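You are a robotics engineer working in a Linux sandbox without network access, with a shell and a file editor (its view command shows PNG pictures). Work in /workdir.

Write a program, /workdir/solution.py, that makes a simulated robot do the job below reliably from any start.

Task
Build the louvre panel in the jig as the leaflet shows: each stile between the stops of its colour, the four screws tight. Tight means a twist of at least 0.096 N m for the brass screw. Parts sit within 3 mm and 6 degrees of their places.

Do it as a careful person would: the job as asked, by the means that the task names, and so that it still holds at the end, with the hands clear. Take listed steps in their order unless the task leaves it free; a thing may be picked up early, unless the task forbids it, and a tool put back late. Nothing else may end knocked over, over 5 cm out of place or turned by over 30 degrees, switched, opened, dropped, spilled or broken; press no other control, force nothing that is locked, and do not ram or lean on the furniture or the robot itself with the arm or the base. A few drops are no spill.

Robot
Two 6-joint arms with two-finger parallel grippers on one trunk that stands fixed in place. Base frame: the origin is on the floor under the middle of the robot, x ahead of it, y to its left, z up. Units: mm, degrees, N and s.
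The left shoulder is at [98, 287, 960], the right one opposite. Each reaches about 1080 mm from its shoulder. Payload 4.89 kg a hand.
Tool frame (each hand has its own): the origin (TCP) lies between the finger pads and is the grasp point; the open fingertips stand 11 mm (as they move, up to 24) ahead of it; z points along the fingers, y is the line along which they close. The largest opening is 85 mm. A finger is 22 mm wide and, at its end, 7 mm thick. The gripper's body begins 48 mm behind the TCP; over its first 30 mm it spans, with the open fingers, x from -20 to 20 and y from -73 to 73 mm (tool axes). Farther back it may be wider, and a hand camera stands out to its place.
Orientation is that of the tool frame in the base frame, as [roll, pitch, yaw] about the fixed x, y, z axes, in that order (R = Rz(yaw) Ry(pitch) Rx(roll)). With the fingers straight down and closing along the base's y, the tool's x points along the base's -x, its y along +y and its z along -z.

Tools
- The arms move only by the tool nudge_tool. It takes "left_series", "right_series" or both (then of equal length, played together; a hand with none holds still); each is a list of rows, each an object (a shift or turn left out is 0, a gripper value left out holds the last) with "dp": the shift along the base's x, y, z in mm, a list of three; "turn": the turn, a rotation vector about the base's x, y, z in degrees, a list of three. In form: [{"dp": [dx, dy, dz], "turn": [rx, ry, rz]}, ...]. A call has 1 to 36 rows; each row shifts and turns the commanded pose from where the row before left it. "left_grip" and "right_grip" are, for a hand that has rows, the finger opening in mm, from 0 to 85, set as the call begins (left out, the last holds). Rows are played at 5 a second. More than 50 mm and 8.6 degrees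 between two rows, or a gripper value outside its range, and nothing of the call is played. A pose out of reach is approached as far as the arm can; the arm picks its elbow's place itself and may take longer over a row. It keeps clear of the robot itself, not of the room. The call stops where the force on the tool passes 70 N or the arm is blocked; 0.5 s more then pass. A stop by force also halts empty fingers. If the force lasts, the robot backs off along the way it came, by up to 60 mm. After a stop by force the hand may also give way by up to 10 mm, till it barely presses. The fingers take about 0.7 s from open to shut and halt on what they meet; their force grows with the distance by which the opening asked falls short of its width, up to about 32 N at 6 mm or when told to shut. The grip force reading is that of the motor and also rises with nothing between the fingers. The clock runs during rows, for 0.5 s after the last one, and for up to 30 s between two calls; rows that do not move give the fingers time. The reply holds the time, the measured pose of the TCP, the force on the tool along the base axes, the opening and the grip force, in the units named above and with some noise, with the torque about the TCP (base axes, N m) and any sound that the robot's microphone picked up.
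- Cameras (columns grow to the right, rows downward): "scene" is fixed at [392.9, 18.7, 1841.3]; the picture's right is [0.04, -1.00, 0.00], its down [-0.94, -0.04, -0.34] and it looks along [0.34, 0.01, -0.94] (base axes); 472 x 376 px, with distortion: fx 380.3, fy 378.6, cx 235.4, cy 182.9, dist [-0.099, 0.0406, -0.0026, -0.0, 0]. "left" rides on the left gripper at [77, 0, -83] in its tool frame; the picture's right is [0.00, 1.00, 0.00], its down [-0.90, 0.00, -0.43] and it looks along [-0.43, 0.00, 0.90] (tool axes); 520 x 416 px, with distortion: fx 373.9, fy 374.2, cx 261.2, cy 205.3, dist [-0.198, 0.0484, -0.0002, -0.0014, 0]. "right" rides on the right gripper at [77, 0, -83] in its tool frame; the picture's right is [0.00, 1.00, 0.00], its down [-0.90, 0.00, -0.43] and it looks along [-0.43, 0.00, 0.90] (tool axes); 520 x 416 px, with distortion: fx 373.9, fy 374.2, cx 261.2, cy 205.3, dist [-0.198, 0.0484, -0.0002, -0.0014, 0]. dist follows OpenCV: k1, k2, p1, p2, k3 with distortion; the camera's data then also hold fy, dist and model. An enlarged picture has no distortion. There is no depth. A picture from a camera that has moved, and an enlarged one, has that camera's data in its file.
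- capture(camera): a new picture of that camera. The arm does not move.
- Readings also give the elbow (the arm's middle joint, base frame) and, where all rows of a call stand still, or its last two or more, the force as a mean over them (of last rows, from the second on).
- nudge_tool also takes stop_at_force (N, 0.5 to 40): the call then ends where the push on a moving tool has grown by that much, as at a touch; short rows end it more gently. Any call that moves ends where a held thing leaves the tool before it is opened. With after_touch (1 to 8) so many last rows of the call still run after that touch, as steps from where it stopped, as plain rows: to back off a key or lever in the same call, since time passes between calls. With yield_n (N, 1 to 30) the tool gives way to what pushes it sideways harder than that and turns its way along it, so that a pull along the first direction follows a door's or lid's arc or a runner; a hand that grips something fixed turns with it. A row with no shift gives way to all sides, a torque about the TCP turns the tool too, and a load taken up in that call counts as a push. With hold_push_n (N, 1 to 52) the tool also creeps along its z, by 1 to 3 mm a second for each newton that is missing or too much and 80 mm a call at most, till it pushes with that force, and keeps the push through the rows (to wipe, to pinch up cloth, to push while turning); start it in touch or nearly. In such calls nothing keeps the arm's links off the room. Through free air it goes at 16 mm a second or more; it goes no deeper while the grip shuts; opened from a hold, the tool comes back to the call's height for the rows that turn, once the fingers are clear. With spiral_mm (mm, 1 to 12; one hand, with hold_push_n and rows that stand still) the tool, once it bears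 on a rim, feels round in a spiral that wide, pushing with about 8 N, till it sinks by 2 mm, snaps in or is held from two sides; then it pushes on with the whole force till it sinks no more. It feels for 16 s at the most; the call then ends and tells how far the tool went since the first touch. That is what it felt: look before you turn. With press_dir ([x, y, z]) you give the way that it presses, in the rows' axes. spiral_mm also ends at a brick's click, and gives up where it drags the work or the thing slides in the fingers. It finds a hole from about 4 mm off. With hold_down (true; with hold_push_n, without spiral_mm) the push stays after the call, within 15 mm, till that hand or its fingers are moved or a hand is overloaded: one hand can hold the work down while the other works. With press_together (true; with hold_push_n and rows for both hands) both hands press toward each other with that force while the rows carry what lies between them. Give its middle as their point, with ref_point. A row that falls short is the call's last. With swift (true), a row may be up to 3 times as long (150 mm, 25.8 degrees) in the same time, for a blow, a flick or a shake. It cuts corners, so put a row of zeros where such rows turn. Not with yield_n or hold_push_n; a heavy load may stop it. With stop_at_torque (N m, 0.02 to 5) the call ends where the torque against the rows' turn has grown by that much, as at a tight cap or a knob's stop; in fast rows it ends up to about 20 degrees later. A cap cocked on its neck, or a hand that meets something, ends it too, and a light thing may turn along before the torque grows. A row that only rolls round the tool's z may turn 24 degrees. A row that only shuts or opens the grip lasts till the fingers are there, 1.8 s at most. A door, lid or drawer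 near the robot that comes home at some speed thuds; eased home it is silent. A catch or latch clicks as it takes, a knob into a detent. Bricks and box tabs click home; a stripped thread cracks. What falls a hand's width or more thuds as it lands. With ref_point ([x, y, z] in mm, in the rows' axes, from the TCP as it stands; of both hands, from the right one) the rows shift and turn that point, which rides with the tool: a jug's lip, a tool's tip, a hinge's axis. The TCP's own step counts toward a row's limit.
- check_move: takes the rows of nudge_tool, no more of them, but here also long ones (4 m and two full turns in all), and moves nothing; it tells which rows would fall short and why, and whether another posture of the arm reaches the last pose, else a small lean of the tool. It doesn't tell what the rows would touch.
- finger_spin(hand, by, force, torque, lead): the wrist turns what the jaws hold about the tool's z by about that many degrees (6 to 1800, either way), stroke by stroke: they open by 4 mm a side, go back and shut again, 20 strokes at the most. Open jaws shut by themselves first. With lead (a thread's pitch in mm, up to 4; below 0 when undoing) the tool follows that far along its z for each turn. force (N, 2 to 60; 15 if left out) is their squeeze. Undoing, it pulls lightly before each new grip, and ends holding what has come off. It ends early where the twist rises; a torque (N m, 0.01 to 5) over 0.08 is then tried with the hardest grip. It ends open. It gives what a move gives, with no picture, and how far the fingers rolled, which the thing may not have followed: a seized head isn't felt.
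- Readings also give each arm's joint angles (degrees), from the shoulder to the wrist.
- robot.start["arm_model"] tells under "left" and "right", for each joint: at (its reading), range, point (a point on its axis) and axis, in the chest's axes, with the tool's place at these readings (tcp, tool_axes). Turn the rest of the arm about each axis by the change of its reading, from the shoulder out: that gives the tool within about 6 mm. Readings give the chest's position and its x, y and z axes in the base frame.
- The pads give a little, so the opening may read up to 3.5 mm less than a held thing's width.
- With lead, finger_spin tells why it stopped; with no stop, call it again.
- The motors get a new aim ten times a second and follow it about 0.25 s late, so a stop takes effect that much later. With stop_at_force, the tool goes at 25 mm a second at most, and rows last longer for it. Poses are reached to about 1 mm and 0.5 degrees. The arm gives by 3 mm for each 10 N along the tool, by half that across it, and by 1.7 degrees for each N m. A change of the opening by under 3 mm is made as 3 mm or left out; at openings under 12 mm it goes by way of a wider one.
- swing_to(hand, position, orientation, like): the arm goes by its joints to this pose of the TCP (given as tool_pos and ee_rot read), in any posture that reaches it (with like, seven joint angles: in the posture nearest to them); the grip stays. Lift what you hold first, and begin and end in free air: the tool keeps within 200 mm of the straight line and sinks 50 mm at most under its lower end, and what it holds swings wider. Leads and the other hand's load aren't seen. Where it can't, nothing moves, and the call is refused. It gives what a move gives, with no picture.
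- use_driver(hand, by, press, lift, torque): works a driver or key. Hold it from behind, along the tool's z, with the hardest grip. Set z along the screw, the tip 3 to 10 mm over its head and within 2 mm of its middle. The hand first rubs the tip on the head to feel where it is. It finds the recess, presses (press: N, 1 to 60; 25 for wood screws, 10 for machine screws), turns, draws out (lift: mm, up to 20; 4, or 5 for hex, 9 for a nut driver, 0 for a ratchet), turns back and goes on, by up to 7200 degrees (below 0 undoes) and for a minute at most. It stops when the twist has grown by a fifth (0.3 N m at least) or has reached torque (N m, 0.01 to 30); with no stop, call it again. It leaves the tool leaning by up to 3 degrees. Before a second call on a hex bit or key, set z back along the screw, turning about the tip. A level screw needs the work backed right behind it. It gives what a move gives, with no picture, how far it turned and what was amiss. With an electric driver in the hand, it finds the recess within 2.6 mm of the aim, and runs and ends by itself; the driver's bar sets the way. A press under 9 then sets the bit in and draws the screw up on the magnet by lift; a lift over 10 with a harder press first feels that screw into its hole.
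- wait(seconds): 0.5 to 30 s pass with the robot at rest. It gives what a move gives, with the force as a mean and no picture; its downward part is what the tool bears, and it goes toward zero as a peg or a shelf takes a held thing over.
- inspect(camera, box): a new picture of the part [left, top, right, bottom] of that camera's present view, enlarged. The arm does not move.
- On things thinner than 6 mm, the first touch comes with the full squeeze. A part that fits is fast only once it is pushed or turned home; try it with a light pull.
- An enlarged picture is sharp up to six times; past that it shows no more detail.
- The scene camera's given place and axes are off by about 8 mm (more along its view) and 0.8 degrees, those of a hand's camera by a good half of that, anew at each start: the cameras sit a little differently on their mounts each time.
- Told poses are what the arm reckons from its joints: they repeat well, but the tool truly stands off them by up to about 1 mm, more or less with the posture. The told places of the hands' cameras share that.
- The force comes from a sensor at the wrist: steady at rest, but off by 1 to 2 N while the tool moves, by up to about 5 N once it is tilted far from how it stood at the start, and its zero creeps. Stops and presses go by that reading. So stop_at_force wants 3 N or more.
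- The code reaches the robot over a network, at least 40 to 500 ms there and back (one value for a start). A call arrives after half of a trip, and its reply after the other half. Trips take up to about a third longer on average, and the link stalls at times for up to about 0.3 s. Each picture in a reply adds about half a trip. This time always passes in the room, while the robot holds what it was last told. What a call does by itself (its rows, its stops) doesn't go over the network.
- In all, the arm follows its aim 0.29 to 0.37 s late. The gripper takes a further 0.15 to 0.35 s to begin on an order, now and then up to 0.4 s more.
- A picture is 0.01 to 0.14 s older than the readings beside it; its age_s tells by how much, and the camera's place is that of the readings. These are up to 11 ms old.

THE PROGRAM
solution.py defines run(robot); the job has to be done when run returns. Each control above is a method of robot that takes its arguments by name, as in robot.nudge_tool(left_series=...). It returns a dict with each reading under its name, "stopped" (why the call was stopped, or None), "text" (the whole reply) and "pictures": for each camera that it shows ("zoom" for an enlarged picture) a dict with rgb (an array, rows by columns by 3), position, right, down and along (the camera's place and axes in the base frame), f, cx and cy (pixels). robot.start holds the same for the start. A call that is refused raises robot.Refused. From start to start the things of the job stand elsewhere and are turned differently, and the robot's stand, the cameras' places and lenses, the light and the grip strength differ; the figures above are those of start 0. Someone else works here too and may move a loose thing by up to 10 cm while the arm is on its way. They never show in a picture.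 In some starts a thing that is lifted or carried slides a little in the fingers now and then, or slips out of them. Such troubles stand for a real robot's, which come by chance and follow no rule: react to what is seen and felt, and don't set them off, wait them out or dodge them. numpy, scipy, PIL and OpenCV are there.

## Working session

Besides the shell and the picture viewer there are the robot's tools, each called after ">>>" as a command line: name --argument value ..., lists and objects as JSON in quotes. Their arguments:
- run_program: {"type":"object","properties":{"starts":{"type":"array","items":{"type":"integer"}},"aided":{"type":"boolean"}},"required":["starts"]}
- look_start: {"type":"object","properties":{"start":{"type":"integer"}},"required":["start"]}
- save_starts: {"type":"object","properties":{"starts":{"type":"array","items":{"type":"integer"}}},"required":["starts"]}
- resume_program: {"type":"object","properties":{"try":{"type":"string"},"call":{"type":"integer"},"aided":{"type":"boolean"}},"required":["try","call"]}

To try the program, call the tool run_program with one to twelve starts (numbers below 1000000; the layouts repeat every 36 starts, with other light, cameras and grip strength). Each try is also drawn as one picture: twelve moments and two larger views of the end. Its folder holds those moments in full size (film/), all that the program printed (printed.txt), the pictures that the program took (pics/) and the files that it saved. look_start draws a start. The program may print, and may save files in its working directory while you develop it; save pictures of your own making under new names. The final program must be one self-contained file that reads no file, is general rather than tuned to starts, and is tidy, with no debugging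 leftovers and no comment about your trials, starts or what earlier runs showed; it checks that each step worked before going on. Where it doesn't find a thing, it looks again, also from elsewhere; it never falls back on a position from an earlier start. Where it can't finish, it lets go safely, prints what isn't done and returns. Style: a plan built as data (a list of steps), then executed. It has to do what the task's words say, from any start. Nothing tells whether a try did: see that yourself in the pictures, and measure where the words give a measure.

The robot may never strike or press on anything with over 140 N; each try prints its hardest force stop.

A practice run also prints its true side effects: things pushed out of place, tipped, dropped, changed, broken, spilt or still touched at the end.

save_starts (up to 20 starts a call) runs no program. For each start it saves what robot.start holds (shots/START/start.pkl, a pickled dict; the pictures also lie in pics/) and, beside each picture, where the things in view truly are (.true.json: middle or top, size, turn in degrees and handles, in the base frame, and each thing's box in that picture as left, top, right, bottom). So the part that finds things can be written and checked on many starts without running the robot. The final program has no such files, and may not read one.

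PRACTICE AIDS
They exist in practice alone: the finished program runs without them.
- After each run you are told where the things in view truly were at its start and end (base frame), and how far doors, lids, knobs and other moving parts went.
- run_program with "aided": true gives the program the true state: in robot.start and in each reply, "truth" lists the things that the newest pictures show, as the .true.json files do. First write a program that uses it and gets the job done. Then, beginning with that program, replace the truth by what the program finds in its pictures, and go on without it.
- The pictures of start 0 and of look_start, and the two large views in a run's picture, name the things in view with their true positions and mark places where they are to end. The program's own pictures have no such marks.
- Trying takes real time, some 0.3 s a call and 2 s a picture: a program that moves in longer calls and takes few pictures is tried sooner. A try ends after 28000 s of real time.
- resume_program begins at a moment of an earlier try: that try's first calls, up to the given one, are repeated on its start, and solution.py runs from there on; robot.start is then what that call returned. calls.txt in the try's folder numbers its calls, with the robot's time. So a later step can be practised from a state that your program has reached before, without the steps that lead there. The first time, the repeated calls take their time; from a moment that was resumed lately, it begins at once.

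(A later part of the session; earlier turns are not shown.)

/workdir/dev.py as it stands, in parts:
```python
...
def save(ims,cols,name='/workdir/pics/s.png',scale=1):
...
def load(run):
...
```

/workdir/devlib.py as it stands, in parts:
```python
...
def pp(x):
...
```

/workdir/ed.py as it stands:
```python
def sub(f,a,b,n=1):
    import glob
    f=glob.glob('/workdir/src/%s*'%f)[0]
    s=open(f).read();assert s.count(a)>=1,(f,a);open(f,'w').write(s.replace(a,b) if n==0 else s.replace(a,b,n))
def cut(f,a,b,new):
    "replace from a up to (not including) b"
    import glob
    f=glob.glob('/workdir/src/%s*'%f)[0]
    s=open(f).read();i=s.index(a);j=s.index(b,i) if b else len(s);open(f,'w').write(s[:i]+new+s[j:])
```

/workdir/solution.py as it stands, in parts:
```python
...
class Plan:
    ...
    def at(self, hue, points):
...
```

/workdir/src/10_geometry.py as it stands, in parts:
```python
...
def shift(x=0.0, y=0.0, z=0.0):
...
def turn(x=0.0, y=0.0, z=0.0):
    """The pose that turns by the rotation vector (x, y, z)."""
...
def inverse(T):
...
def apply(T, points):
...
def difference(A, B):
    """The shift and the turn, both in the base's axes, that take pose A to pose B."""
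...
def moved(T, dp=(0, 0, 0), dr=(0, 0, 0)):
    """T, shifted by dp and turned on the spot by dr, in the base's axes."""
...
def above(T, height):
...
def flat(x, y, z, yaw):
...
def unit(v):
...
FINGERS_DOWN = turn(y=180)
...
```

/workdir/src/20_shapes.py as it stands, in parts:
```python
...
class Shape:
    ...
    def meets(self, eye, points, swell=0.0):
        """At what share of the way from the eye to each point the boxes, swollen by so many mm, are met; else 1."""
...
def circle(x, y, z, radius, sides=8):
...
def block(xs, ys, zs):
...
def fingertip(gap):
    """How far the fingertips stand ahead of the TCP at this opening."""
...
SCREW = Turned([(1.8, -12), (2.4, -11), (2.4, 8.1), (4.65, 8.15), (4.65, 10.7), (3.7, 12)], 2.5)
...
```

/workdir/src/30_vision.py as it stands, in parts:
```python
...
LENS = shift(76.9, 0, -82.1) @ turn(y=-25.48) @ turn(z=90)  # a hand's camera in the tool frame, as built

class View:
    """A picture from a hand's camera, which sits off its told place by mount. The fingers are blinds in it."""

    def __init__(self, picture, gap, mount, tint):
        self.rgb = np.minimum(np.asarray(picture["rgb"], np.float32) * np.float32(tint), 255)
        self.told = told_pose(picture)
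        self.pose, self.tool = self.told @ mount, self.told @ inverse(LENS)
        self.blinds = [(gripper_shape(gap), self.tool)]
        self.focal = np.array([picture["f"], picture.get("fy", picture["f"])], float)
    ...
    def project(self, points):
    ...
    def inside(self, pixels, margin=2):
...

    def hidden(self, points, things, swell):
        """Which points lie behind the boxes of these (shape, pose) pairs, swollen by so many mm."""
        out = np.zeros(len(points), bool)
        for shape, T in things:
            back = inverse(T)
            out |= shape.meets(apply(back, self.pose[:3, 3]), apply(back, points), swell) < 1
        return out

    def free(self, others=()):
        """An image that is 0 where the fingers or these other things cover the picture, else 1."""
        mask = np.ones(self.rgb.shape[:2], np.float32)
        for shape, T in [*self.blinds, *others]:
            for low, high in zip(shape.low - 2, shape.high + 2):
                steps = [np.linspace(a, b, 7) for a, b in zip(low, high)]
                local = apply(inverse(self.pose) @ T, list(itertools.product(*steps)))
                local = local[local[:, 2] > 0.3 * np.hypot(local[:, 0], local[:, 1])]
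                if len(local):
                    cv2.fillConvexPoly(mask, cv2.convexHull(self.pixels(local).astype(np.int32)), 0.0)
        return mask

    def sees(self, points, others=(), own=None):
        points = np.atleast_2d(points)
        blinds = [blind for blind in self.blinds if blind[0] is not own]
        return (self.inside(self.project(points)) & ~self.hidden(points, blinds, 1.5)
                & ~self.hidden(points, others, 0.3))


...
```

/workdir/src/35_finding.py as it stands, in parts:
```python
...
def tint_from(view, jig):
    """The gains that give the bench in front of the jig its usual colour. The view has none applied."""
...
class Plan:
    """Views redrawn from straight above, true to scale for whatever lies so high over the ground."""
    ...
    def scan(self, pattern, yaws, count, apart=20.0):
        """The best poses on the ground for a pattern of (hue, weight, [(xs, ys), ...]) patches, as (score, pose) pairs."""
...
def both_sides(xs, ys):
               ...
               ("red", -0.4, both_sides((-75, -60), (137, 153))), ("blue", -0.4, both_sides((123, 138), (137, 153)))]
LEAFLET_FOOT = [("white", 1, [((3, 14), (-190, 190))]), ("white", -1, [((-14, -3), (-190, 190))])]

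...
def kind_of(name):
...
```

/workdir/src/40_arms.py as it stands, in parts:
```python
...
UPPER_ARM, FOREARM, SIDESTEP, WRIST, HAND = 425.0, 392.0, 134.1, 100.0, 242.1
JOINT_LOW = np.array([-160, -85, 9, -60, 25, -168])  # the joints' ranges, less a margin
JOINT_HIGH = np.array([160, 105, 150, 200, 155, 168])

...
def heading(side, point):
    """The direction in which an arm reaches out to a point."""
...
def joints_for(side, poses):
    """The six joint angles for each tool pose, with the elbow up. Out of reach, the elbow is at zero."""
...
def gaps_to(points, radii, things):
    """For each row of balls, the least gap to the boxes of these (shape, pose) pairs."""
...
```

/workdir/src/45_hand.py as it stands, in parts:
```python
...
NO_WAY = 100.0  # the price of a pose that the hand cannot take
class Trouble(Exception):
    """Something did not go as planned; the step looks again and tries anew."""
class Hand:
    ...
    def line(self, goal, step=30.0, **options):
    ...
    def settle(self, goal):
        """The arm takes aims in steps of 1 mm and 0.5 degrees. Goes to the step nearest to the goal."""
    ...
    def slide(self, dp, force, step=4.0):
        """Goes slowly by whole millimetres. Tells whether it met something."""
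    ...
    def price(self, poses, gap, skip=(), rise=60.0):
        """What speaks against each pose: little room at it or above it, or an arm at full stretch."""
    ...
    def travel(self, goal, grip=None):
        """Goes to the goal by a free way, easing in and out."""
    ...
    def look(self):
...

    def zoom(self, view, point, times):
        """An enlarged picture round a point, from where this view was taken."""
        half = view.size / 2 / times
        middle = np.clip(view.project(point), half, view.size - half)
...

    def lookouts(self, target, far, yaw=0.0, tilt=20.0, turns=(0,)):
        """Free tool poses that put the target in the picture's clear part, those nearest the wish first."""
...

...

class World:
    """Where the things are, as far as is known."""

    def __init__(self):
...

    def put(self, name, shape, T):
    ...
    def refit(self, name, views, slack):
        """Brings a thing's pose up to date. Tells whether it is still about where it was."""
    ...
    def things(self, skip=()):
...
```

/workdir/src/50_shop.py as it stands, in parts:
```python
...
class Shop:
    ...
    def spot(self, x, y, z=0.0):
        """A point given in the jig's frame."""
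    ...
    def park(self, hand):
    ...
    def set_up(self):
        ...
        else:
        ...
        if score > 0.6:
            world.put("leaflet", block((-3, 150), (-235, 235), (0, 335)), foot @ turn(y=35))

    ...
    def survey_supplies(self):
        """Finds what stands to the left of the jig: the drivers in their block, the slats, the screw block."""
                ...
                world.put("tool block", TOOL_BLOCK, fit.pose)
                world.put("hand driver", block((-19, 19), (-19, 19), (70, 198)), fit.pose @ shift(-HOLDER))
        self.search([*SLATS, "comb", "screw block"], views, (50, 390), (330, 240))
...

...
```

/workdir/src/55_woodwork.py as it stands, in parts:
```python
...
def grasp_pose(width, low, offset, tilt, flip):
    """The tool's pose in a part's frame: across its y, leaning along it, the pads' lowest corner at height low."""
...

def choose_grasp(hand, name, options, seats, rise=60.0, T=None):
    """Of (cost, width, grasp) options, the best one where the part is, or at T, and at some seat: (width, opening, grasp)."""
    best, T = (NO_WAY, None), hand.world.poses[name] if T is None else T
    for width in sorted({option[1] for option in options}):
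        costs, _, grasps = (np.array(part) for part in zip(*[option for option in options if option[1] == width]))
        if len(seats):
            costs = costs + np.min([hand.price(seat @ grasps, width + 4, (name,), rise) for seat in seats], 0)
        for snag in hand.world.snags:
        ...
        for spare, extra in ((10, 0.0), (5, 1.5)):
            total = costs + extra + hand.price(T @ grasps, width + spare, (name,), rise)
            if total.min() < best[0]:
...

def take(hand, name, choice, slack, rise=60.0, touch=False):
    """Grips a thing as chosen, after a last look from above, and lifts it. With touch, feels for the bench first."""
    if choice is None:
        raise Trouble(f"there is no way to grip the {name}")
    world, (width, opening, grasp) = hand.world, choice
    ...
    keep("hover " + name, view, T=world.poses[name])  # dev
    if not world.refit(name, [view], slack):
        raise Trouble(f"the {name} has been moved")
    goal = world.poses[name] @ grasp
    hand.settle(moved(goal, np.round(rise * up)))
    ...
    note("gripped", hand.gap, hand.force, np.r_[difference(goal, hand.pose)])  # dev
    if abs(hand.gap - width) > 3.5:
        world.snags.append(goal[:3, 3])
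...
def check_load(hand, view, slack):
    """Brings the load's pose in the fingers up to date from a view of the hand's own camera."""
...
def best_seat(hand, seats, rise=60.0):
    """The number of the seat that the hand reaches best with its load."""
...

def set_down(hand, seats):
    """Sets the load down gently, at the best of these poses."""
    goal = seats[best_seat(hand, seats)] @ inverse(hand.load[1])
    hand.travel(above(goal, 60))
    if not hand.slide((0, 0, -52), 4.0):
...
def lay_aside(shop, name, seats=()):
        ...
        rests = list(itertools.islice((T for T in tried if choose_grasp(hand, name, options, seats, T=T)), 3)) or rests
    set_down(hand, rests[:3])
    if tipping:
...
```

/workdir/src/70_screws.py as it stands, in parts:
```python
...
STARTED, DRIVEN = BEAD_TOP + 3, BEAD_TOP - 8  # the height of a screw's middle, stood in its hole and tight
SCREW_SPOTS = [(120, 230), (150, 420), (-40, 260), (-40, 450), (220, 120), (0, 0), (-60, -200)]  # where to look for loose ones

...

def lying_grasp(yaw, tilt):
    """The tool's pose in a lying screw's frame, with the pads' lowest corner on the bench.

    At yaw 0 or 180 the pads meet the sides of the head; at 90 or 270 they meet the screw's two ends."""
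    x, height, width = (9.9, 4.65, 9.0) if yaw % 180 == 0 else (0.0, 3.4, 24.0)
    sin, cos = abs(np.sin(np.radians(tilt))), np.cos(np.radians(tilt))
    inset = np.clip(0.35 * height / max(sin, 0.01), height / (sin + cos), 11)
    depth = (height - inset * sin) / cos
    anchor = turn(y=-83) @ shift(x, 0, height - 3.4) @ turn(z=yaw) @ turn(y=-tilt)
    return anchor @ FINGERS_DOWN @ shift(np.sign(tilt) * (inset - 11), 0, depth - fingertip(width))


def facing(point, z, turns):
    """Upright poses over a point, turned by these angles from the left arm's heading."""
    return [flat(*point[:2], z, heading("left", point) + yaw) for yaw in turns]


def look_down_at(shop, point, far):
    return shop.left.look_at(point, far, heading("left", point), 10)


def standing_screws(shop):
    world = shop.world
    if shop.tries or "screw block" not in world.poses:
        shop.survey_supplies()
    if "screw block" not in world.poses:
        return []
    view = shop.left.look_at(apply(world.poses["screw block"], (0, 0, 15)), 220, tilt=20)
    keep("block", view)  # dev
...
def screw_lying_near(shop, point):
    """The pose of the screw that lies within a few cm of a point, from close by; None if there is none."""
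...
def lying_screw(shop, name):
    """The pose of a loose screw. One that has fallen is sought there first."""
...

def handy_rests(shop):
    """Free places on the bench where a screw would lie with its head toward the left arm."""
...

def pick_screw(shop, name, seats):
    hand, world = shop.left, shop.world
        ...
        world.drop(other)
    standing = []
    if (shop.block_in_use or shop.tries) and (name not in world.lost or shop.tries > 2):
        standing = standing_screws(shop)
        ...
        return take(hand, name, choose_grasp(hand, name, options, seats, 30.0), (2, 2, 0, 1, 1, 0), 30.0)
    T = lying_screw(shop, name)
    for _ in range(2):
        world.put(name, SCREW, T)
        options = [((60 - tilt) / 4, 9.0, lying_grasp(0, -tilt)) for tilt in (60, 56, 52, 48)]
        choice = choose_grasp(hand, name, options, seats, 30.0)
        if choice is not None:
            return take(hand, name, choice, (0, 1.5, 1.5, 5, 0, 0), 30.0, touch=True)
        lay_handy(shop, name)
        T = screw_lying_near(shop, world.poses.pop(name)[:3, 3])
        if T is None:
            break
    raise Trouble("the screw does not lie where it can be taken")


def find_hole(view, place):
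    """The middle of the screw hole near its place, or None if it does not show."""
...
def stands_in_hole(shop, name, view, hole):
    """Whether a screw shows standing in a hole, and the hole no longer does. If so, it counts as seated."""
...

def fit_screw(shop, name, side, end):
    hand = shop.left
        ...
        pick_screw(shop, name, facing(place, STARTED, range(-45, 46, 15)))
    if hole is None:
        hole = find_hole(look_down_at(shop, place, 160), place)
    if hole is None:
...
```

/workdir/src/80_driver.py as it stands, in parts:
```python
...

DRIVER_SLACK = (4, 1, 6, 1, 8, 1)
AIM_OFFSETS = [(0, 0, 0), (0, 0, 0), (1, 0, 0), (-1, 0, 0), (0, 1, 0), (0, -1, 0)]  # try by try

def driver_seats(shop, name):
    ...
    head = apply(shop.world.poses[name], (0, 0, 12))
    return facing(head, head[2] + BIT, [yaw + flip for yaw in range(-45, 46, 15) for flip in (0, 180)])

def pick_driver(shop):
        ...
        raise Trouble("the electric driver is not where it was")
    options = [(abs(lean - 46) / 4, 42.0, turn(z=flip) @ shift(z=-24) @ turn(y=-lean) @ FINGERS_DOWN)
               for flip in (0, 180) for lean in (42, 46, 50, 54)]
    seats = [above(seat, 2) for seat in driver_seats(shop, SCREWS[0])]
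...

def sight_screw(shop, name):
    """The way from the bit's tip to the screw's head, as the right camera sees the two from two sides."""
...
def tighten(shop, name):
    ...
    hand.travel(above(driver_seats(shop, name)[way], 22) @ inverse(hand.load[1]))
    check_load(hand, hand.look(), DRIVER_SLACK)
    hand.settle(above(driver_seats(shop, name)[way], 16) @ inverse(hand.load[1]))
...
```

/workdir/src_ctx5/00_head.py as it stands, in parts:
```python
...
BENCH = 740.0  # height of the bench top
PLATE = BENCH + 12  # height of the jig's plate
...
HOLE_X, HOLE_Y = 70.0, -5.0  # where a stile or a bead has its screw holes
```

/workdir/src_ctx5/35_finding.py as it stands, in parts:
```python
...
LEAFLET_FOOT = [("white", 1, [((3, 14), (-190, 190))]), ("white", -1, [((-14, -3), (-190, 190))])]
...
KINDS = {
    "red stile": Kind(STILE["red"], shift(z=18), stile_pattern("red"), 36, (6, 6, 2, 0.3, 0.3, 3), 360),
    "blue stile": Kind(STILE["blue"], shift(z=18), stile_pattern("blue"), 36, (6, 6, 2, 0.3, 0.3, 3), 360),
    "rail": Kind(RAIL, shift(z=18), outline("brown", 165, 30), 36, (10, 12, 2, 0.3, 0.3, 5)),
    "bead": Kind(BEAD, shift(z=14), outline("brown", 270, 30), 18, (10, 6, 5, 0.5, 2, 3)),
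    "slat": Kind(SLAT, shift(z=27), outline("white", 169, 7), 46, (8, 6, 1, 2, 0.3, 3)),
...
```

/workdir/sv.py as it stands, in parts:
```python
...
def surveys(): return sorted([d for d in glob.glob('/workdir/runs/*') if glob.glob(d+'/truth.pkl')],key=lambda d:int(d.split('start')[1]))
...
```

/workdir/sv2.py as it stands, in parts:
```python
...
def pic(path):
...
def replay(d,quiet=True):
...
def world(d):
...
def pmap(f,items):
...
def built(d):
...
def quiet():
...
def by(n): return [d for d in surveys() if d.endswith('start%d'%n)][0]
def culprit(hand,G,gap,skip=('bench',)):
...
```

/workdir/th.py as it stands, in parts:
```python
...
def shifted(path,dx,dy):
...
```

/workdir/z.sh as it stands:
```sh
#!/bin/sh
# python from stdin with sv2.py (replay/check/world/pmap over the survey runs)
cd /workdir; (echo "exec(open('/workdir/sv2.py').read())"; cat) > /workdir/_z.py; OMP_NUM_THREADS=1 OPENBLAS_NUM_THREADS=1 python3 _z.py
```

```bash
cd /workdir && python3 - <<'E'
from ed import *
sub('40',"JOINT_LOW = np.array([-160, -85, 9, -60, 25, -168])","JOINT_LOW = np.array([-160, -85, 9, -60, 25, -171])")
sub('40',"JOINT_HIGH = np.array([160, 105, 150, 200, 155, 168])","JOINT_HIGH = np.array([160, 105, 150, 200, 155, 171])")
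sub('50','block((-19, 19), (-19, 19), (70, 198))','block((-17, 17), (-17, 17), (70, 197))')
cut('45','    def lookouts(','class World:','''    def lookouts(self, target, far, yaw, tilt, turns):
        """Free tool poses that put the target in the picture's clear part, those nearest the wish first."""
        options, clear = [], unit([0.42 if self.load else 0.0, -0.08, 1])
        for dy, dt, scale in itertools.product(turns, (0, 8, 16, 26, 36, 46, -12, -24, -36), (1.0, 0.85, 1.2, 1.5)):
            camera = turn(z=yaw + dy) @ turn(y=25.48 - tilt - dt) @ FINGERS_DOWN @ LENS
            camera[:3, 3] = target - camera[:3, :3] @ clear * far * scale
            cost = abs((dy + 90) % 180 - 90) / 3 + abs(yaw + dy) / 30 + abs(dt) + 60 * abs(scale - 1)
            options.append((cost + 40 * (dt < 0) + 25 * (dt > 40 or scale > 1.3), camera @ inverse(LENS)))
        poses = np.array([T for _, T in sorted(options, key=lambda option: option[0])])
        return poses[self.room(poses, 85.0, self.load) > 14]

    def look_at(self, target, far, yaw=0.0, tilt=20.0, turns=(0, -20, 20, -40, 40), grip=85.0, patch=()):
        """A view of the target, in which nothing known hides the points of the patch round it."""
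        for T in self.lookouts(np.asarray(target, float), far, yaw, tilt, turns):
            eye, points = (T @ LENS)[:3, 3], np.reshape(patch, (-1, 3)) + target
            if not hidden(eye, points, self.world.things(), 0.0).any():
                self.travel(T, None if self.load else grip)
                return self.look()
        raise Trouble(f"the {self.side} hand finds no place to look from")


''')
cut('30','    def hidden(self','    def free(','')
sub('30','''        return (self.inside(self.project(points)) & ~self.hidden(points, blinds, 1.5)
                & ~self.hidden(points, others, 0.3))''','''        eye = self.pose[:3, 3]
        return self.inside(self.project(points)) & ~hidden(eye, points, blinds, 1.5) & ~hidden(eye, points, others, 0.3)''')
sub('30','class View:','''def hidden(eye, points, things, swell):
    """Which points lie behind the boxes of these (shape, pose) pairs, swollen by so many mm."""
    out = np.zeros(len(points), bool)
    for shape, T in things:
        back = inverse(T)
        out |= shape.meets(apply(back, eye), apply(back, points), swell) < 1
    return out


class View:''')
cut('45','    def zoom(','    def lookouts(','')

# grasping
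sub('55','''    best, T = (NO_WAY, None), hand.world.poses[name] if T is None else T
''','''    best, T = (NO_WAY, None), hand.world.poses[name] if T is None else T
    skip = (name, "bench") if kind_of(name).shape is SCREW else (name,)
''')
sub('55','hand.price(seat @ grasps, width + 4, (name,), rise)','hand.price(seat @ grasps, width + 4, skip, rise)')
sub('55','hand.price(T @ grasps, width + spare, (name,), rise)','hand.price(T @ grasps, width + spare, skip, rise)')
sub('55','''def take(hand, name, choice, slack, rise=60.0, touch=False):
    """Grips a thing as chosen, after a last look from above, and lifts it. With touch, feels for the bench first."""''','''def take(hand, name, choice, slack, rise=60.0, touch=False):
    """Grips a thing as chosen, after a last look from above, and lifts it.

    With touch, the thing is small: the fingers feel for the bench first, and it may turn between them."""''')
sub('55','    if abs(hand.gap - width) > 3.5:','    if not (3.0 if touch else width - 3.5) < hand.gap < width + 3.5:')
sub('55','''    if not world.refit(name, [view], slack):
        raise Trouble(f"the {name} has been moved")''','''    if not world.refit(name, [view], slack):
        world.snags.append((world.poses[name] @ grasp)[:3, 3])
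        raise Trouble(f"the {name} does not show where it was")''')
sub('55','''def set_down(hand, seats):
    """Sets the load down gently, at the best of these poses."""
    goal = seats[best_seat(hand, seats)] @ inverse(hand.load[1])
''','''def set_down(hand, rest):
    """Sets the load down gently at a pose."""
    goal = rest @ inverse(hand.load[1])
''')
sub('55','    set_down(hand, rests[:3])','    set_down(hand, rests[best_seat(hand, rests[:3])])')

cut('70','def lying_grasp(','def facing(','''def lying_grasp(yaw, tilt):
    """(cost, width, grasp) for a lying screw, with the pads' lowest corner on the bench.

    At yaw 0 or 180 the pads meet the sides of the head, at 90 or 270 the screw's two ends; else they turn it as they close."""
    askew = abs((yaw + 90) % 180 - 90)
    x, height, width = (9.9, 4.65, 9.0) if askew < 8 else (0.0, 3.4, 18.0 if askew < 28 else 24.0)
    sin, cos = abs(np.sin(np.radians(tilt))), np.cos(np.radians(tilt))
    inset = np.clip(0.35 * height / max(sin, 0.01), height / (sin + cos), 11)
    depth = (height - inset * sin) / cos
    anchor = turn(y=-83) @ shift(x, 0, height - 3.4) @ turn(z=yaw) @ turn(y=-tilt)
    grasp = anchor @ FINGERS_DOWN @ shift(np.sign(tilt) * (inset - 11), 0, depth - fingertip(width))
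    return abs(tilt) / 10 + np.interp(askew, (0, 5, 45, 70, 90), (0, 1, 5, 10, 3)), width, grasp


''')
cut('70','def look_down_at(','def standing_screws(','''def look_down_at(shop, point, far):
    """A close view of a point on top of something, from wherever the left hand has a free sight of it."""
    turns = (0, -20, 20, -40, 40, -70, 70, -110, 110, -150, 150)
    return shop.left.look_at(point, far, heading("left", point), 10, turns, patch=[edge[0] for edge in circle(0, 0, 3, 7)])


''')
cut('70','def handy_rests(','def pick_screw(','''def screw_rests(shop):
    """Poses for a screw on the free bench and what speaks against each, the best first: they let it be taken by its head."""
    spots = np.array([shop.spot(x, y, BENCH - PLATE) for x in range(-120, 121, 30) for y in range(190, 521, 30)])
    room = gaps_to(spots[:, None], np.zeros(1), shop.world.things(skip=("bench",)))
    spots, room = spots[room > 20], room[room > 20]
    rests = np.array([flat(*spot, yaw) @ KINDS["screw"].rest for spot in spots for yaw in range(0, 360, 15)])
    slanting, steep = (np.minimum(shop.left.price(rests @ lying_grasp(0, tilt)[2], 19.0, ("bench",), 30.0), 20).reshape(len(spots), -1)
                       for tilt in (-60, 0))
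    costs = (2 * slanting + np.roll(slanting, 1, 1) + np.roll(slanting, -1, 1)) / 4
    costs = (costs + 0.3 * steep.mean(1)[:, None] + 0.1 * np.maximum(50 - room, 0)[:, None]).ravel()
    return rests[np.argsort(costs)], np.sort(costs)


def lay_handy(shop, name):
    """Lays a screw that cannot be taken by its head where it can, or at least nearer to that. Tells where it lies."""
    hand, (rests, costs) = shop.left, screw_rests(shop)
    if hand.held != name:
        square, anyhow = ([lying_grasp(yaw, tilt) for yaw in range(0, 360, step) for tilt in range(-60, 45, 4)] for step in (90, 5))
        choice = choose_grasp(hand, name, square, rests[:12], 30.0, limit=14) or choose_grasp(hand, name, anyhow, (), 30.0)
        take(hand, name, choice, LYING_SLACK, 30.0, touch=True)
    set_down(hand, rests[np.argmin(costs + hand.price(rests @ inverse(hand.load[1]), hand.gap + 6, ("bench",)))])
    shop.world.lost[name] = shop.world.poses.pop(name)
    return shop.world.lost[name][:3, 3]


def held_by_head(hand):
    return hand.load[1][2, 2] < -0.75 and 7 < hand.gap < 11


''')
cut('70','    T = lying_screw(shop, name)\n','def find_hole(','''    T = lying_screw(shop, name)
    options = [((60 - tilt) / 4, *lying_grasp(0, -tilt)[1:]) for tilt in (60, 56, 52, 48)]
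    for _ in range(5):
        world.put(name, SCREW, T)
        choice = choose_grasp(hand, name, options, seats, 30.0)
        if choice is not None:
            return take(hand, name, choice, LYING_SLACK, 30.0, touch=True)
        T = screw_lying_near(shop, lay_handy(shop, name))
        if T is None:
            break
    raise Trouble("the screw does not lie where it can be taken")


''')
sub('70','SCREW_SPOTS =','LYING_SLACK = (0, 1.5, 1.5, 5, 0, 0)\nSCREW_SPOTS =')
sub('55','def choose_grasp(hand, name, options, seats, rise=60.0, T=None):','def choose_grasp(hand, name, options, seats, rise=60.0, T=None, limit=NO_WAY):')
sub('55','best, T = (NO_WAY, None),','best, T = (limit, None),')
sub('70','''    if shop.tries or "screw block" not in world.poses:
        shop.survey_supplies()
    if "screw block" not in world.poses:
        return []
''','''    if "screw block" not in world.poses:
        return []
''')
sub('70','''    standing = []
    if (shop.block_in_use''','''    if shop.tries or not {"comb", "screw block"} <= set(world.poses):
        shop.survey_supplies()
    standing = []
    if (shop.block_in_use''')
cut('70','def fit_screw(','    if hole is None:\n        hole = find_hole(look','''def straighten_bead(shop, side):
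    """Pushes a bead that has swung inboard back against the jig's outer stops, with the right hand's shut fingertips."""
    hand = shop.right
    shop.park(shop.left)
    poses = np.array([hand.jig @ shift(50 * side) @ grasp_pose(0, 38.5, 0, tilt, 0) for tilt in (0, 8, 16, 24, 32)])
    poses = np.array([hand.jig @ flat(53 * side, 0, 0, 90 * flip) @ grasp_pose(0, 38.5, 0, tilt, 0) for tilt in (0, 8, 16, 24, 32) for flip in (0, 1, -1)])


def fit_screw(shop, name, side, end):
    hand = shop.left
    shop.park(shop.right)
    if hand.held and not held_by_head(hand):
        lay_handy(shop, name)
    place = apply(hand.jig, (95 * side, HOLE_X * end, 44))
    view = look_down_at(shop, place, 160)
    hole = find_hole(view, place)
    if hole is None and not hand.held and stands_in_hole(shop, name, view, place):
        return
    if hole is None or abs(hole[0] - place[0]) > 2.2:
        straighten_bead(shop, side)
        hole = None
    if not hand.held:
        pick_screw(shop, name, facing(place, STARTED, range(-45, 46, 15)))
''')
E
grep -n "def hold_bead" -A3 src/80*; grep -n "zoom\|\.hidden(" src/* | head; cat src/60_slats.py
```

```text
47:def hold_bead(shop, name):
48-    """Sets the right hand's shut fingertips on the bead, beside a screw and the driver."""
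49-    hand = shop.right
50-    x, y, _ = apply(inverse(hand.jig), shop.world.poses[name][:3, 3])


# ---------------------------------------------------------------- slats
# The grooves slope so that only the right hand can follow them; the left one fetches the slats for it.

SLAT_SLACK = (6, 0.3, 5, 0.5, 5, 0.5)


def pick_slat(shop, name):
    """Takes a slat near one end: by its faces where it stands on edge, by its edges where it lies flat."""
    hand = shop.left
    T = shop.locate(hand, name, shop.survey_supplies)
    if abs(T[2, 2]) > 0.7:
        options = bar_grasps(SLAT, T, (20, 13), (-52, -44, -60), (30, 24, 38, 12), 30)
    else:
        options = bar_grasps(SLAT, T, (), (-52, -44, -60, -68), range(-24, 41, 8), 8)
    options += [(cost + 1, width, grasp @ turn(z=180)) for cost, width, grasp in options]
    take(hand, name, choose_grasp(hand, name, options, (), 50.0), (1.5, 2, 1, 1, 0.3, 1), 50.0)


def watch_load(hand, far, yaw, tilt):
    """The other hand's view of the slat in this hand, and the slat's pose in it."""
    guess = hand.pose @ hand.load[1]
    view = hand.other.look_at(guess[:3, 3], far, yaw, tilt, (0, 15, -15, 30, -30), grip=50.0)
    view.blinds.append((gripper_shape(hand.gap), hand.pose))
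    fit = fit_slid(hand, hand.pose, [view], SLAT_SLACK)
    keep("watch", view, T=fit.pose)  # dev
    note("watch", fit.share, fit.support, np.r_[difference(np.eye(4), inverse(guess) @ fit.pose)])  # dev
    if fit.share < 0.55:
        raise Trouble(f"the slat has shifted in the {hand.side} hand")
    view.blinds.append((SLAT, fit.pose))
    return view, fit.pose


def meeting(shop):
    """Where over the jig to pass the slat on, and its pose in the left hand for that."""
    left, right = shop.left, shop.right
    helds = [T for T in (left.load[1] @ half for half in HALF_TURNS) if inverse(T)[0, 3] > 0]
    options = [(right.jig @ flat(x, y, 125, yaw) @ turn(x=roll), held)
               for x, y in ((-20, -20), (-50, 20)) for yaw in (90, 70, 110, 180, 0) for roll in range(-45, 46, 15) for held in helds]
    costs = np.arange(len(options)) * 0.02
    for hand, poses in ((left, [T @ inverse(held) for T, held in options]), (right, [T @ FINGERS_DOWN for T, _ in options])):
        poses = np.array(poses)
        costs += hand.price(poses, 50.0) + 10 * (1 + poses[:, 2, 2]) ** 2
    note("meeting", costs.min(), options[costs.argmin()][0])  # dev
    return options[costs.argmin()]


def hand_over(shop, depth):
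    """Passes the slat from the left hand to the right one, which grips it so deep."""
    left, right, name = shop.left, shop.right, shop.left.held
    shop.park(right)
    place, held = meeting(shop)
    left.load = SLAT, held
    left.travel(place @ inverse(held))
    _, slat = watch_load(left, 210, (yaw_of(place) - 25) % 180 - 45, 45)
    left.load = SLAT, inverse(left.pose) @ slat
    grasps = np.array([grasp_pose(7, 19 - depth, offset, 0, 0) for offset in (-20, -26, -32, -38)])
    grasp = grasps[np.minimum(right.room(slat @ grasps, 22.0, skip=("other load",)), 5).argmax()]
    goal = slat @ grasp
    right.travel(goal @ shift(z=-36), 22.0)
    right.settle(goal @ shift(z=-36))
    if right.slide(goal[:3, 3] - right.pose[:3, 3], 4.0):
        right.line(right.aim @ shift(z=-36))
        raise Trouble("the right hand met the slat")
    right.settle(goal)
    right.grip(0)
    note("taken over", right.gap, right.force, right.torque, np.r_[difference(goal, right.pose)])  # dev
    if abs(right.gap - 7) > 3:
        right.grip(22)
        right.line(right.aim @ shift(z=-36))
        raise Trouble("the right hand did not get the slat")
    right.held, right.load = name, (SLAT, between_pads(inverse(right.pose) @ slat, grasp))
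    left.release(22)
    left.line(left.aim @ shift(z=-60), 20)


def slide_down(hand, length, force):
    """Goes along the grooves by whole steps of the arm. Tells whether it met something."""
    steps = int(round(length / np.sqrt(2)))
    marks = [*range(2, abs(steps), 2), abs(steps)]
    return hand.play([moved(hand.aim, np.sign(steps) * k * np.array([0, 1, -1])) for k in marks], stop_at_force=force)


def sight_slat(shop):
    """Brings the slat's pose in the right hand up to date; the left camera sees its face, and so how it has slid.

    Tells how far across the grooves the right camera sees the panel off its known place."""
    hand = shop.right
    view, seen = watch_load(hand, 230, -90, 45)
    guess = hand.pose @ hand.load[1]
    (x, _, z), (_, pitch, _) = difference(np.eye(4), inverse(guess) @ inverse(panel_offset(shop, view)) @ seen)
    hand.load = SLAT, nudged(hand.load[1], (x, 0, z, 0, pitch, 0))
    across = panel_offset(shop, hand.look())[:3, 3] @ guess[:3, 1]
    note("sight", np.array([x, z, pitch]), across)  # dev
    return across


def enter_slat(shop, place):
    """Slides the slat into its grooves as far as the fingers can follow, and lets go. Tells how far it has yet to go."""
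    hand = shop.right

    def short():
        return (inverse(seat) @ hand.pose @ hand.load[1])[2, 3]

    shop.park(shop.left)
    hand.travel(place @ shift(z=66) @ inverse(hand.load[1]))
    for dx, dy in SEARCH:
        seat = place @ shift(y=sight_slat(shop))
        goals = np.array([seat @ shift(dx, 0.9 * dy, z) @ inverse(hand.load[1]) for z in range(12, 55)])
        stop = 12 + np.argmax(np.r_[hand.room(goals[:16], 11.0) > 0.5, True])
        hand.line(goals[-1], 6)
        hand.settle(goals[-1])
        note("slat at", dx, dy, stop, (inverse(seat) @ hand.pose @ hand.load[1]))  # dev
        slide_down(hand, short() - stop, 4.0)
        left_to_go = short()
        note("slid", left_to_go, hand.force, hand.torque)  # dev
        if left_to_go < 30.5:
            hand.release(11)
            slide_down(hand, -18, 15.0)
            return left_to_go
        slide_down(hand, left_to_go - 54, 15.0)
    raise Trouble("the slat does not enter its grooves")


def push_slat(shop, place, out):
    """Pushes a slat that stands out by so much to the ends of its grooves, with the shut fingertips."""
    hand, push = shop.right, place @ shift(y=4) @ grasp_pose(0, 19, -10, 0, 0)
    hand.travel(push @ shift(z=-out - 8), 0.0)
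    slide_down(hand, out + 9, 5.0)
    note("pushed", (inverse(push) @ hand.pose)[:3, 3], hand.force)  # dev
    hand.line(hand.aim @ shift(z=-50), 15)


def slat_in_grooves(shop, name, place):
    """Looks for a slat in the grooves. Tells how far its ends are off their places, or None if there is none."""
    world = shop.world
    shop.park(shop.left)
    view = view_panel(shop)
    fits = [Fit(SLAT, place @ shift(z=out), [view], (2, 0.5, 5, 1, 2, 0.3), world.things(skip=(name,))) for out in (0, 10, 20, 30)]
    fit = max(fits, key=lambda fit: fit.share - 0.1 * (fit is not fits[0]))
    note("MISS", name, np.array([fit.share for fit in fits]), miss_of(fit.pose, place, 80).ravel())  # dev
    if fit.share < 0.55 or abs((inverse(place) @ fit.pose)[1, 3]) > 2.5:
        return None
    world.put(name, SLAT, fit.pose)
    return miss_of(fit.pose, place, 80)


def fit_slat(shop, name, y, depth):
    def place():
        return between_stiles(shop, y, 19) @ turn(x=45)

    held = name in (shop.left.held, shop.right.held)
    miss = slat_in_grooves(shop, name, place()) if shop.tries and not held else None
    if miss is not None:
        push_slat(shop, place(), np.linalg.norm(miss, axis=1).max())
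    else:
        if not held:
            shop.park(shop.right)
            pick_slat(shop, name)
        if shop.right.held != name:
            hand_over(shop, depth)
        out = enter_slat(shop, place())
        shop.world.lost[name] = place()
        push_slat(shop, place(), out)
    miss = slat_in_grooves(shop, name, place())
    if miss is None or miss[:, 2].max() > 1.8 or np.linalg.norm(miss, axis=1).max() > 3.5:
        raise Trouble("the slat is not home")
    shop.seated.add(name)
```

```bash
cd /workdir && python3 - <<'E'
from ed import *
cut('70','def straighten_bead(','def fit_screw(','''def straighten_bead(shop, side):
    """Pushes a bead that has swung inboard back against the jig's outer stops, with the right hand's shut fingertips."""
    hand, leans = shop.right, np.array([0, 6, 12, 16])
    shop.park(shop.left)
    poses = np.array([hand.jig @ shift(48 * side, 0, 37.5 + 0.2 * lean) @ turn(0.5 * lean, -0.87 * lean) @ turn(z=90)
                      @ FINGERS_DOWN @ shift(z=-fingertip(0)) for lean in leans])
    start = poses[np.argmin(leans / 3 + hand.price(shift(21 * side, 0, 12) @ poses, 0.0))]
    hand.travel(above(start, 25), 0.0)
    hand.settle(above(start, 25))
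    if not hand.slide((0, 0, -25), 3.0, 2.0):
        hand.slide((21 * side, 0, 0), 4.0, 1.0)
        note("straightened", hand.force, np.r_[difference(start, hand.pose)])  # dev
        hand.line(moved(hand.aim, (-4 * side, 0, 0)), 4)
    hand.line(above(hand.aim, 25), 12)
    shop.park(hand)


''')
# driver on all sides
sub('80','[yaw + flip for yaw in range(-45, 46, 15) for flip in (0, 180)]','range(0, 360, 15)')
sub('80','''for flip in (0, 180) for lean in (42, 46, 50, 54)]''','''for flip in range(0, 360, 90) for lean in (42, 46, 50, 54)]''')
sub('80','abs(lean - 46) / 4, 42.0','abs(lean - 46) / 4 + flip % 180 / 45, 42.0')
sub('80','DRIVER_SLACK = (4, 1, 6, 1, 8, 1)\n','')
sub('80','check_load(hand, hand.look(), DRIVER_SLACK)','check_driver(hand)',0)
sub('80','def sight_screw(','''def check_driver(hand):
    across = np.abs(hand.load[1][1, :2])  # the driver is held fast along this direction, and free to swing about it
    check_load(hand, hand.look(), (*(4 - 3 * across), 6, *(1 + 7 * across), 1))


def sight_screw(''')
E
cat > /tmp/b.py <<'E'
LY=pickle.load(open('/workdir/lying.pkl','rb'))
def sim(d):
    quiet();out=[]
    for T in LY[d[-2:]]:
        shop=built(d);hand=shop.left;W=shop.world;log=[T[:2,3].round().tolist(),round(np.degrees(np.arctan2(T[1,2],T[0,2])))]
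        hand.look=lambda:None;W.refit=lambda *a:True;hand.rest=lambda *a:None;hand.force=np.zeros(3)
        def grip(o):
            hand.gap=9 if o==0 else o
        hand.grip=grip
        global note
        note=lambda *a:log.append((round(a[2],1),*a[3:5])) if a[0]=='grasp' and a[2] not in(14,100) else None
        try:
            look_down_at(shop,T[:3,3],170)
            place=apply(hand.jig,(-95,70,44));seats=facing(place,STARTED,range(-45,46,15))
            options = [((60 - tilt) / 4, *lying_grasp(0, -tilt)[1:]) for tilt in (60, 56, 52, 48)]
            for k in range(5):
                W.put('screw 4',SCREW,T)
                c=choose_grasp(hand,'screw 4',options,seats,30.)
                if c: take(hand,'screw 4',c,0,30.,True);log.append('TAKEN');hand.travel(above(seats[3],21)@inverse(hand.load[1]));break
                p=lay_handy(shop,'screw 4');T=W.lost['screw 4'];look_down_at(shop,p,170)
                log.append((apply(inverse(hand.jig),p)[:2].round().astype(int).tolist(),round(np.degrees(np.arctan2(T[1,2],T[0,2])))))
        except Trouble as t: log.append(str(t))
        out.append(log)
    return d[-2:],out
for r in pmap(sim,surveys()):
    for o in r[1]: print(r[0],*[str(x).replace('np.float64','') for x in o])
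E
time ./z.sh < /tmp/b.py
```

```text
36 [849.0, 411.0] 78 ((0.0), 9.0, 19.0) ([90, 400], -105) ((5.0), 9.0, 19.0) TAKEN
37 [926.0, 235.0] -145 ((4.3), 9.0, 19.0) TAKEN
37 [950.0, 79.0] 176 there is no way to grip the screw 4
39 [867.0, 453.0] 69 ((4.6), 24.0, 34.0) ([91, 370], -105) ((2.4), 9.0, 19.0) TAKEN
41 [849.0, 381.0] 132 ((1.5), 9.0, 19.0) ([91, 310], -120) ((4.4), 9.0, 19.0) TAKEN
41 [885.0, 300.0] -34 ((0.8), 9.0, 19.0) ([61, 400], -90) ((4.1), 9.0, 19.0) TAKEN
43 [974.0, 316.0] -32 ((3.8), 24.0, 34.0) ([62, 399], -105) ((2.3), 9.0, 19.0) TAKEN
44 [877.0, 141.0] 177 ((3.0), 24.0, 34.0) ([-120, 309], -120) ((1.1), 9.0, 19.0) TAKEN
45 [873.0, 93.0] -169 ((3.0), 24.0, 34.0) ([-120, 490], -120) ((1.2), 9.0, 19.0) TAKEN
46 [935.0, 79.0] 177 ((2.3), 9.0, 19.0) ([-31, 219], 105) ((5.3), 9.0, 19.0) TAKEN
47 [884.0, 371.0] -67 ((2.4), 9.0, 19.0) ([-120, 280], -120) ((1.1), 9.0, 19.0) TAKEN
51 [933.0, 346.0] -133 ((3.2), 9.0, 19.0) TAKEN
52 [868.0, 232.0] -112 ((2.4), 18.0, 28.0) ([62, 400], -90) ((5.2), 9.0, 19.0) TAKEN
53 [926.0, 392.0] 140 ((0.4), 9.0, 19.0) ([-121, 281], -135) ((1.1), 9.0, 19.0) TAKEN
53 [950.0, 20.0] -148 ((5.5), 9.0, 19.0) ([-121, 281], -135) ((1.1), 9.0, 19.0) TAKEN
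54 [969.0, 478.0] -45 ((0.4), 9.0, 19.0) ([-119, 249], -135) ((0.9), 9.0, 19.0) TAKEN
55 [1044.0, 405.0] -89 ((8.5), 24.0, 34.0) ([90, 369], -105) ((4.9), 9.0, 19.0) TAKEN
56 [1035.0, 273.0] -23 ((13.8), 24.0, 34.0) ([59, 311], -90) ((0.0), 9.0, 19.0) ([58, 401], -105) ((5.2), 9.0, 19.0) TAKEN
57 [976.0, 384.0] -92 ((9.9), 9.0, 19.0) ([60, 220], -105) ((0.0), 9.0, 19.0) ([60, 280], 135) ((0.4), 9.0, 19.0) ([60, 220], 150) ((19.0), 9.0, 19.0) TAKEN
59 [859.0, 404.0] -167 ((2.3), 9.0, 19.0) ([-120, 490], -60) ((2.3), 9.0, 19.0) TAKEN
59 [941.0, 96.0] -46 ((1.2), 9.0, 19.0) ([90, 370], -105) ((1.0), 9.0, 19.0) TAKEN
61 [930.0, 544.0] 168 ((0.9), 9.0, 19.0) ([61, 339], -90) ((2.5), 9.0, 19.0) TAKEN
63 [954.0, 394.0] 179 ((0.3), 9.0, 19.0) ([58, 340], -105) ((4.1), 9.0, 19.0) TAKEN
64 [882.0, 361.0] -107 ((3.8), 9.0, 19.0) TAKEN
65 [894.0, 283.0] -166 ((4.4), 9.0, 19.0) TAKEN
67 [956.0, 403.0] 155 ((2.2), 9.0, 19.0) ([-120, 490], -60) ((2.3), 9.0, 19.0) TAKEN
68 [1060.0, 370.0] -134 ((14.5), 18.0, 23.0) ([90, 400], -90) ((1.1), 9.0, 19.0) TAKEN
68 [876.0, 264.0] 7 ((0.0), 9.0, 19.0) ([60, 370], -90) ((2.3), 9.0, 19.0) TAKEN
69 [1021.0, 277.0] -63 there is no way to grip the screw 4
69 [927.0, 95.0] -143 ((3.4), 24.0, 34.0) ([29, 430], -135) ((3.0), 9.0, 19.0) TAKEN
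70 [869.0, 481.0] 34 ((0.8), 9.0, 19.0) ([89, 340], -90) ((5.0), 9.0, 19.0) TAKEN
70 [840.0, 242.0] -2 ((3.0), 24.0, 34.0) ([89, 340], -90) ((5.0), 9.0, 19.0) TAKEN
71 [955.0, 306.0] 24 ((1.1), 9.0, 19.0) ([-120, 310], -135) ((1.1), 9.0, 19.0) TAKEN
real	0m30.229s
user	0m56.004s
sys	0m0.363s
```

```bash
cd /workdir && cat > /tmp/c.py <<'E'
LY=pickle.load(open('/workdir/lying.pkl','rb'));quiet()
for n,i in((37,1),(69,0)):
    shop=built(by(n));hand=shop.left;W=shop.world;T=LY[str(n)][i]
    print(n,pp(inverse(hand.jig)@T),pp(W.poses['leaflet']),pp(hand.jig),pp(W.poses['jig']))
    res=[]
    for roll in(0,-10,10):
      for yaw in range(0,360,5):
        for tilt in range(-60,45,4):
            c,w,g=lying_grasp(yaw,tilt);res.append((c,w,yaw,tilt,roll,shift(z=abs(roll)/10*(w/2+8)*.17)@T@g@shift(z=22)@turn(x=roll)@shift(z=-22)))
    for roll in(0,-10,10):
      for w in(9,18,24):
        R=[r for r in res if r[1]==w and r[4]==roll];G=np.array([r[-1] for r in R])
        room=np.minimum(hand.room(G,w+5,skip=('bench','other hand')),hand.room(shift(z=30)@G,w+5,skip=('bench','other hand')))
        k=room.argmax();print('   ',roll,w,room[k].round(1),R[k][:4],culprit(hand,G[k],w+5),joints_for('left',G[k])[0].round())
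E
./z.sh < /tmp/c.py
```

```text
37 <[121.5 179.3  -8.8] r[   4.    83.  -179.9]> <[1052.6 -191.4  740. ] r[ 0. 35.  0.]> <[ 828.3 -100.3  752. ] r[ 0.   0.  -0.1]> <[ 828.6 -101.1  752. ] r[ 0.   0.  -0.1]>
    0 9 -12.6 (np.float64(5.4), 9.0, 175, 44) (-12.5938138961792, 'jig', 'hand') [ 14.  67.  64. 175.  93.   4.]
    0 18 -5.7 (np.float64(4.2), 18.0, 25, -12) (-5.652682304382324, 'jig', 'hand') [  15.   80.   17.  107.   96. -145.]
    0 24 -3.2 (np.float64(8.5), 24.0, 100, 20) (-3.198974609375, 'jig', 'hand') [  8.  81.  16. 102.  70. -75.]
    -10 9 -6.2 (np.float64(1.4), 9.0, 5, -4) (-6.229001522064209, 'jig', 'hand') [  10.   77.   23.  105.   81. -169.]
    -10 18 -2.8 (np.float64(4.9), 18.0, 340, -24) (-2.755743980407715, 'jig', 'hand') [  8.  69.  45. 135.  74. 165.]
    -10 24 9.8 (np.float64(5.95), 24.0, 85, -12) (9.84239387512207, 'jig', 'hand') [ 16.  82.  13. 104. 103. -85.]
    10 9 -3.3 (np.float64(5.4), 9.0, 175, 44) (-3.328463554382324, 'jig', 'hand') [ 10.  66.  66. 176.  81.   1.]
    10 18 -2.8 (np.float64(4.9), 18.0, 160, 24) (-2.755743980407715, 'jig', 'hand') [  8.  69.  45. 135.  74. -15.]
    10 24 9.8 (np.float64(5.95), 24.0, 265, 12) (9.84239387512207, 'jig', 'hand') [ 16.  82.  13. 104. 103.  95.]Traceback (most recent call last):
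  File "/workdir/_z.py", line 4, in <module>
    shop=built(by(n));hand=shop.left;W=shop.world;T=LY[str(n)][i]
  File "<string>", line 44, in built
  File "<string>", line 37, in world
  File "<string>", line 14, in shifted
TypeError: 'list' object is not callable
```

```bash
cd /workdir && cat > /tmp/c.py <<'E'
quiet()
from PIL import Image
ims=[]
for n in(69,37,56,68):
    d=by(n);shop,V=replay(d)
    views=[V[11],V[12]]
    P=Plan(views,0,shop.spot(250,0),(200,450))
    (s0,f0),=P.scan(LEAFLET_FOOT,range(-40,41,2),1)
    xs=np.arange(-260,261,2.)
    prof=P.at('white',apply(f0,np.c_[np.full(len(xs),4.),xs,0*xs]))
    on=xs[prof>0.4];print(n,round(s0,2),pp(f0),on.min(),on.max(),len(on)*2)
    im=np.uint8(255*P.hue['white']);ims.append(im)
Image.fromarray(np.hstack(ims)).resize((1608,902)).save('pics/s.png')
E
./z.sh < /tmp/c.py
```

```text
69 0.99 <[1021.1  -53.3  740. ] r[ 0.  0. 12.]> -204.0 210.0 408
37 1.0 <[1052.6 -173.4  740. ] r[0. 0. 0.]> -224.0 198.0 424
56 0.85 <[1085.6   15.2  740. ] r[  0.   0. -14.]> -226.0 192.0 372
68 1.0 <[997.7 -62.2 740. ] r[0. 0. 0.]> -192.0 228.0 422
```

```bash
cd /workdir && python3 - <<'E'
from ed import *
sub('35','''LEAFLET_FOOT = [("white", 1, [((3, 14), (-190, 190))]), ("white", -1, [((-14, -3), (-190, 190))])]''','''LEAFLET_FOOT = [("white", 1, [((3, 14), (-210, 210))]), ("white", -1, [((-14, -3), (-190, 190))]),
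                ("white", -0.2, both_sides((3, 14), (212, 240)))]''')
sub('50','block((-3, 150), (-235, 235), (0, 335))','block((-3, 150), (-216, 216), (0, 335))')
sub('70','def lying_grasp(yaw, tilt):','def lying_grasp(yaw, tilt, aside=0):')
sub('70','@ turn(z=yaw) @ turn(y=-tilt)\n','@ turn(z=yaw) @ shift(-aside * np.sign(tilt)) @ turn(y=-tilt)\n')
sub('70','return abs(tilt) / 10 + np.interp','return abs(tilt) / 10 + aside + np.interp')
sub('70','''        square, anyhow = ([lying_grasp(yaw, tilt) for yaw in range(0, 360, step) for tilt in range(-60, 45, 4)] for step in (90, 5))
''','''        square = [lying_grasp(yaw, tilt) for yaw in range(0, 360, 90) for tilt in range(-60, 45, 4)]
        anyhow = [lying_grasp(yaw, tilt, aside) for yaw in range(0, 360, 5) for tilt in range(-60, 45, 4) for aside in (0, 3.5)]
''')
E
cat > /tmp/c.py <<'E'
def f(d):
    quiet();shop=shifted(d+'/ck_01.pkl',0,0)
    calls=[int(l.split()[0]) for l in open(d+'/calls.txt') if 'capture' in l]
    fs=sorted(f for f in glob.glob(d+'/pics/*.png') if not os.path.basename(f).startswith('000'))[-len(calls):]
    V={}
    for h,first in((shop.right,len(calls)-21),(shop.left,len(calls)-16)):
        h.tint=tint_from(View(pic(fs[first]),85,h.mount,np.ones(3)),h.jig)
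        V.update({k-len(calls)+22:View(pic(f),85,h.mount,h.tint) for k,f in enumerate(fs) if h.side in f and k-len(calls)+22 in(11,12)})
    P=Plan([V[11],V[12]],0,shop.spot(250,0),(200,450))
    (s0,f0),=P.scan(LEAFLET_FOOT,range(-40,41,2),1)
    xs=np.arange(-260,261,2.)
    prof=P.at('white',apply(f0,np.c_[np.full(len(xs),5.),xs,0*xs]))
    on=xs[prof>0.3]
    S,Q=pickle.load(open(d+'/redo.pkl','rb'));Q['leaflet']=f0@turn(y=35);S['leaflet']=block((-3, 150), (-216, 216), (0, 335)).__dict__;S['hand driver']=block((-17, 17), (-17, 17), (70, 197)).__dict__
    pickle.dump((S,Q),open(d+'/redo.pkl','wb'))
    return '%s %.2f %d %d'%(d[-2:],s0,on.min(),on.max())
print(' | '.join(pmap(f,surveys())))
E
./z.sh < /tmp/c.py; sed -i 's/pmap(sim,surveys())/pmap(sim,[by(n) for n in (37,55,56,57,68,69)])/' /tmp/b.py; ./z.sh < /tmp/b.py
```

```text
36 1.00 -212 208 | 37 0.99 -210 210 | 38 0.96 -206 196 | 39 0.97 -212 210 | 40 0.98 -214 212 | 41 0.84 -210 202 | 42 0.80 -212 208 | 43 1.00 -210 210 | 44 0.99 -210 208 | 45 0.99 -212 210 | 46 0.87 -212 208 | 47 0.99 -212 210 | 48 1.00 -210 210 | 49 0.99 -210 210 | 50 0.73 -174 172 | 51 0.99 -210 210 | 52 0.97 -206 210 | 53 0.96 -208 208 | 54 1.00 -212 208 | 55 0.98 -212 210 | 56 0.86 -212 210 | 57 0.98 -212 210 | 58 0.91 -210 260 | 59 1.00 -212 208 | 60 0.99 -210 210 | 61 0.99 -214 210 | 62 0.97 -216 210 | 63 0.99 -212 210 | 64 0.81 -224 260 | 65 0.97 -210 208 | 66 1.00 -210 210 | 67 0.87 -212 210 | 68 0.99 -210 212 | 69 0.99 -210 208 | 70 0.85 -210 210 | 71 0.99 -214 210
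37 [926.0, 235.0] -145 ((4.3), 9.0, 19.0) TAKEN
37 [950.0, 79.0] 176 ((23.1), 24.0, 34.0) ([-120, 369], -135) ((1.1), 9.0, 19.0) TAKEN
55 [1044.0, 405.0] -89 ((8.5), 24.0, 34.0) ([90, 399], -105) ((3.4), 9.0, 19.0) TAKEN
56 [1035.0, 273.0] -23 ((13.1), 24.0, 34.0) ([59, 311], -90) ((0.0), 9.0, 19.0) ([58, 401], -105) ((5.2), 9.0, 19.0) TAKEN
57 [976.0, 384.0] -92 ((9.9), 9.0, 19.0) ([60, 220], -105) ((0.0), 9.0, 19.0) ([60, 280], 135) ((0.4), 9.0, 19.0) ([60, 220], 150) ((19.0), 9.0, 19.0) TAKEN
68 [1060.0, 370.0] -134 ((14.5), 18.0, 23.0) ([90, 400], -90) ((1.1), 9.0, 19.0) TAKEN
68 [876.0, 264.0] 7 ((0.0), 9.0, 19.0) ([60, 370], -90) ((2.3), 9.0, 19.0) TAKEN
69 [1021.0, 277.0] -63 ((7.8), 24.0, 34.0) ([29, 430], -30) ((0.3), 9.0, 19.0) ([-61, 430], -105) ((5.5), 9.0, 19.0) TAKEN
69 [927.0, 95.0] -143 ((3.4), 24.0, 34.0) ([29, 430], -135) ((3.0), 9.0, 19.0) TAKEN
```

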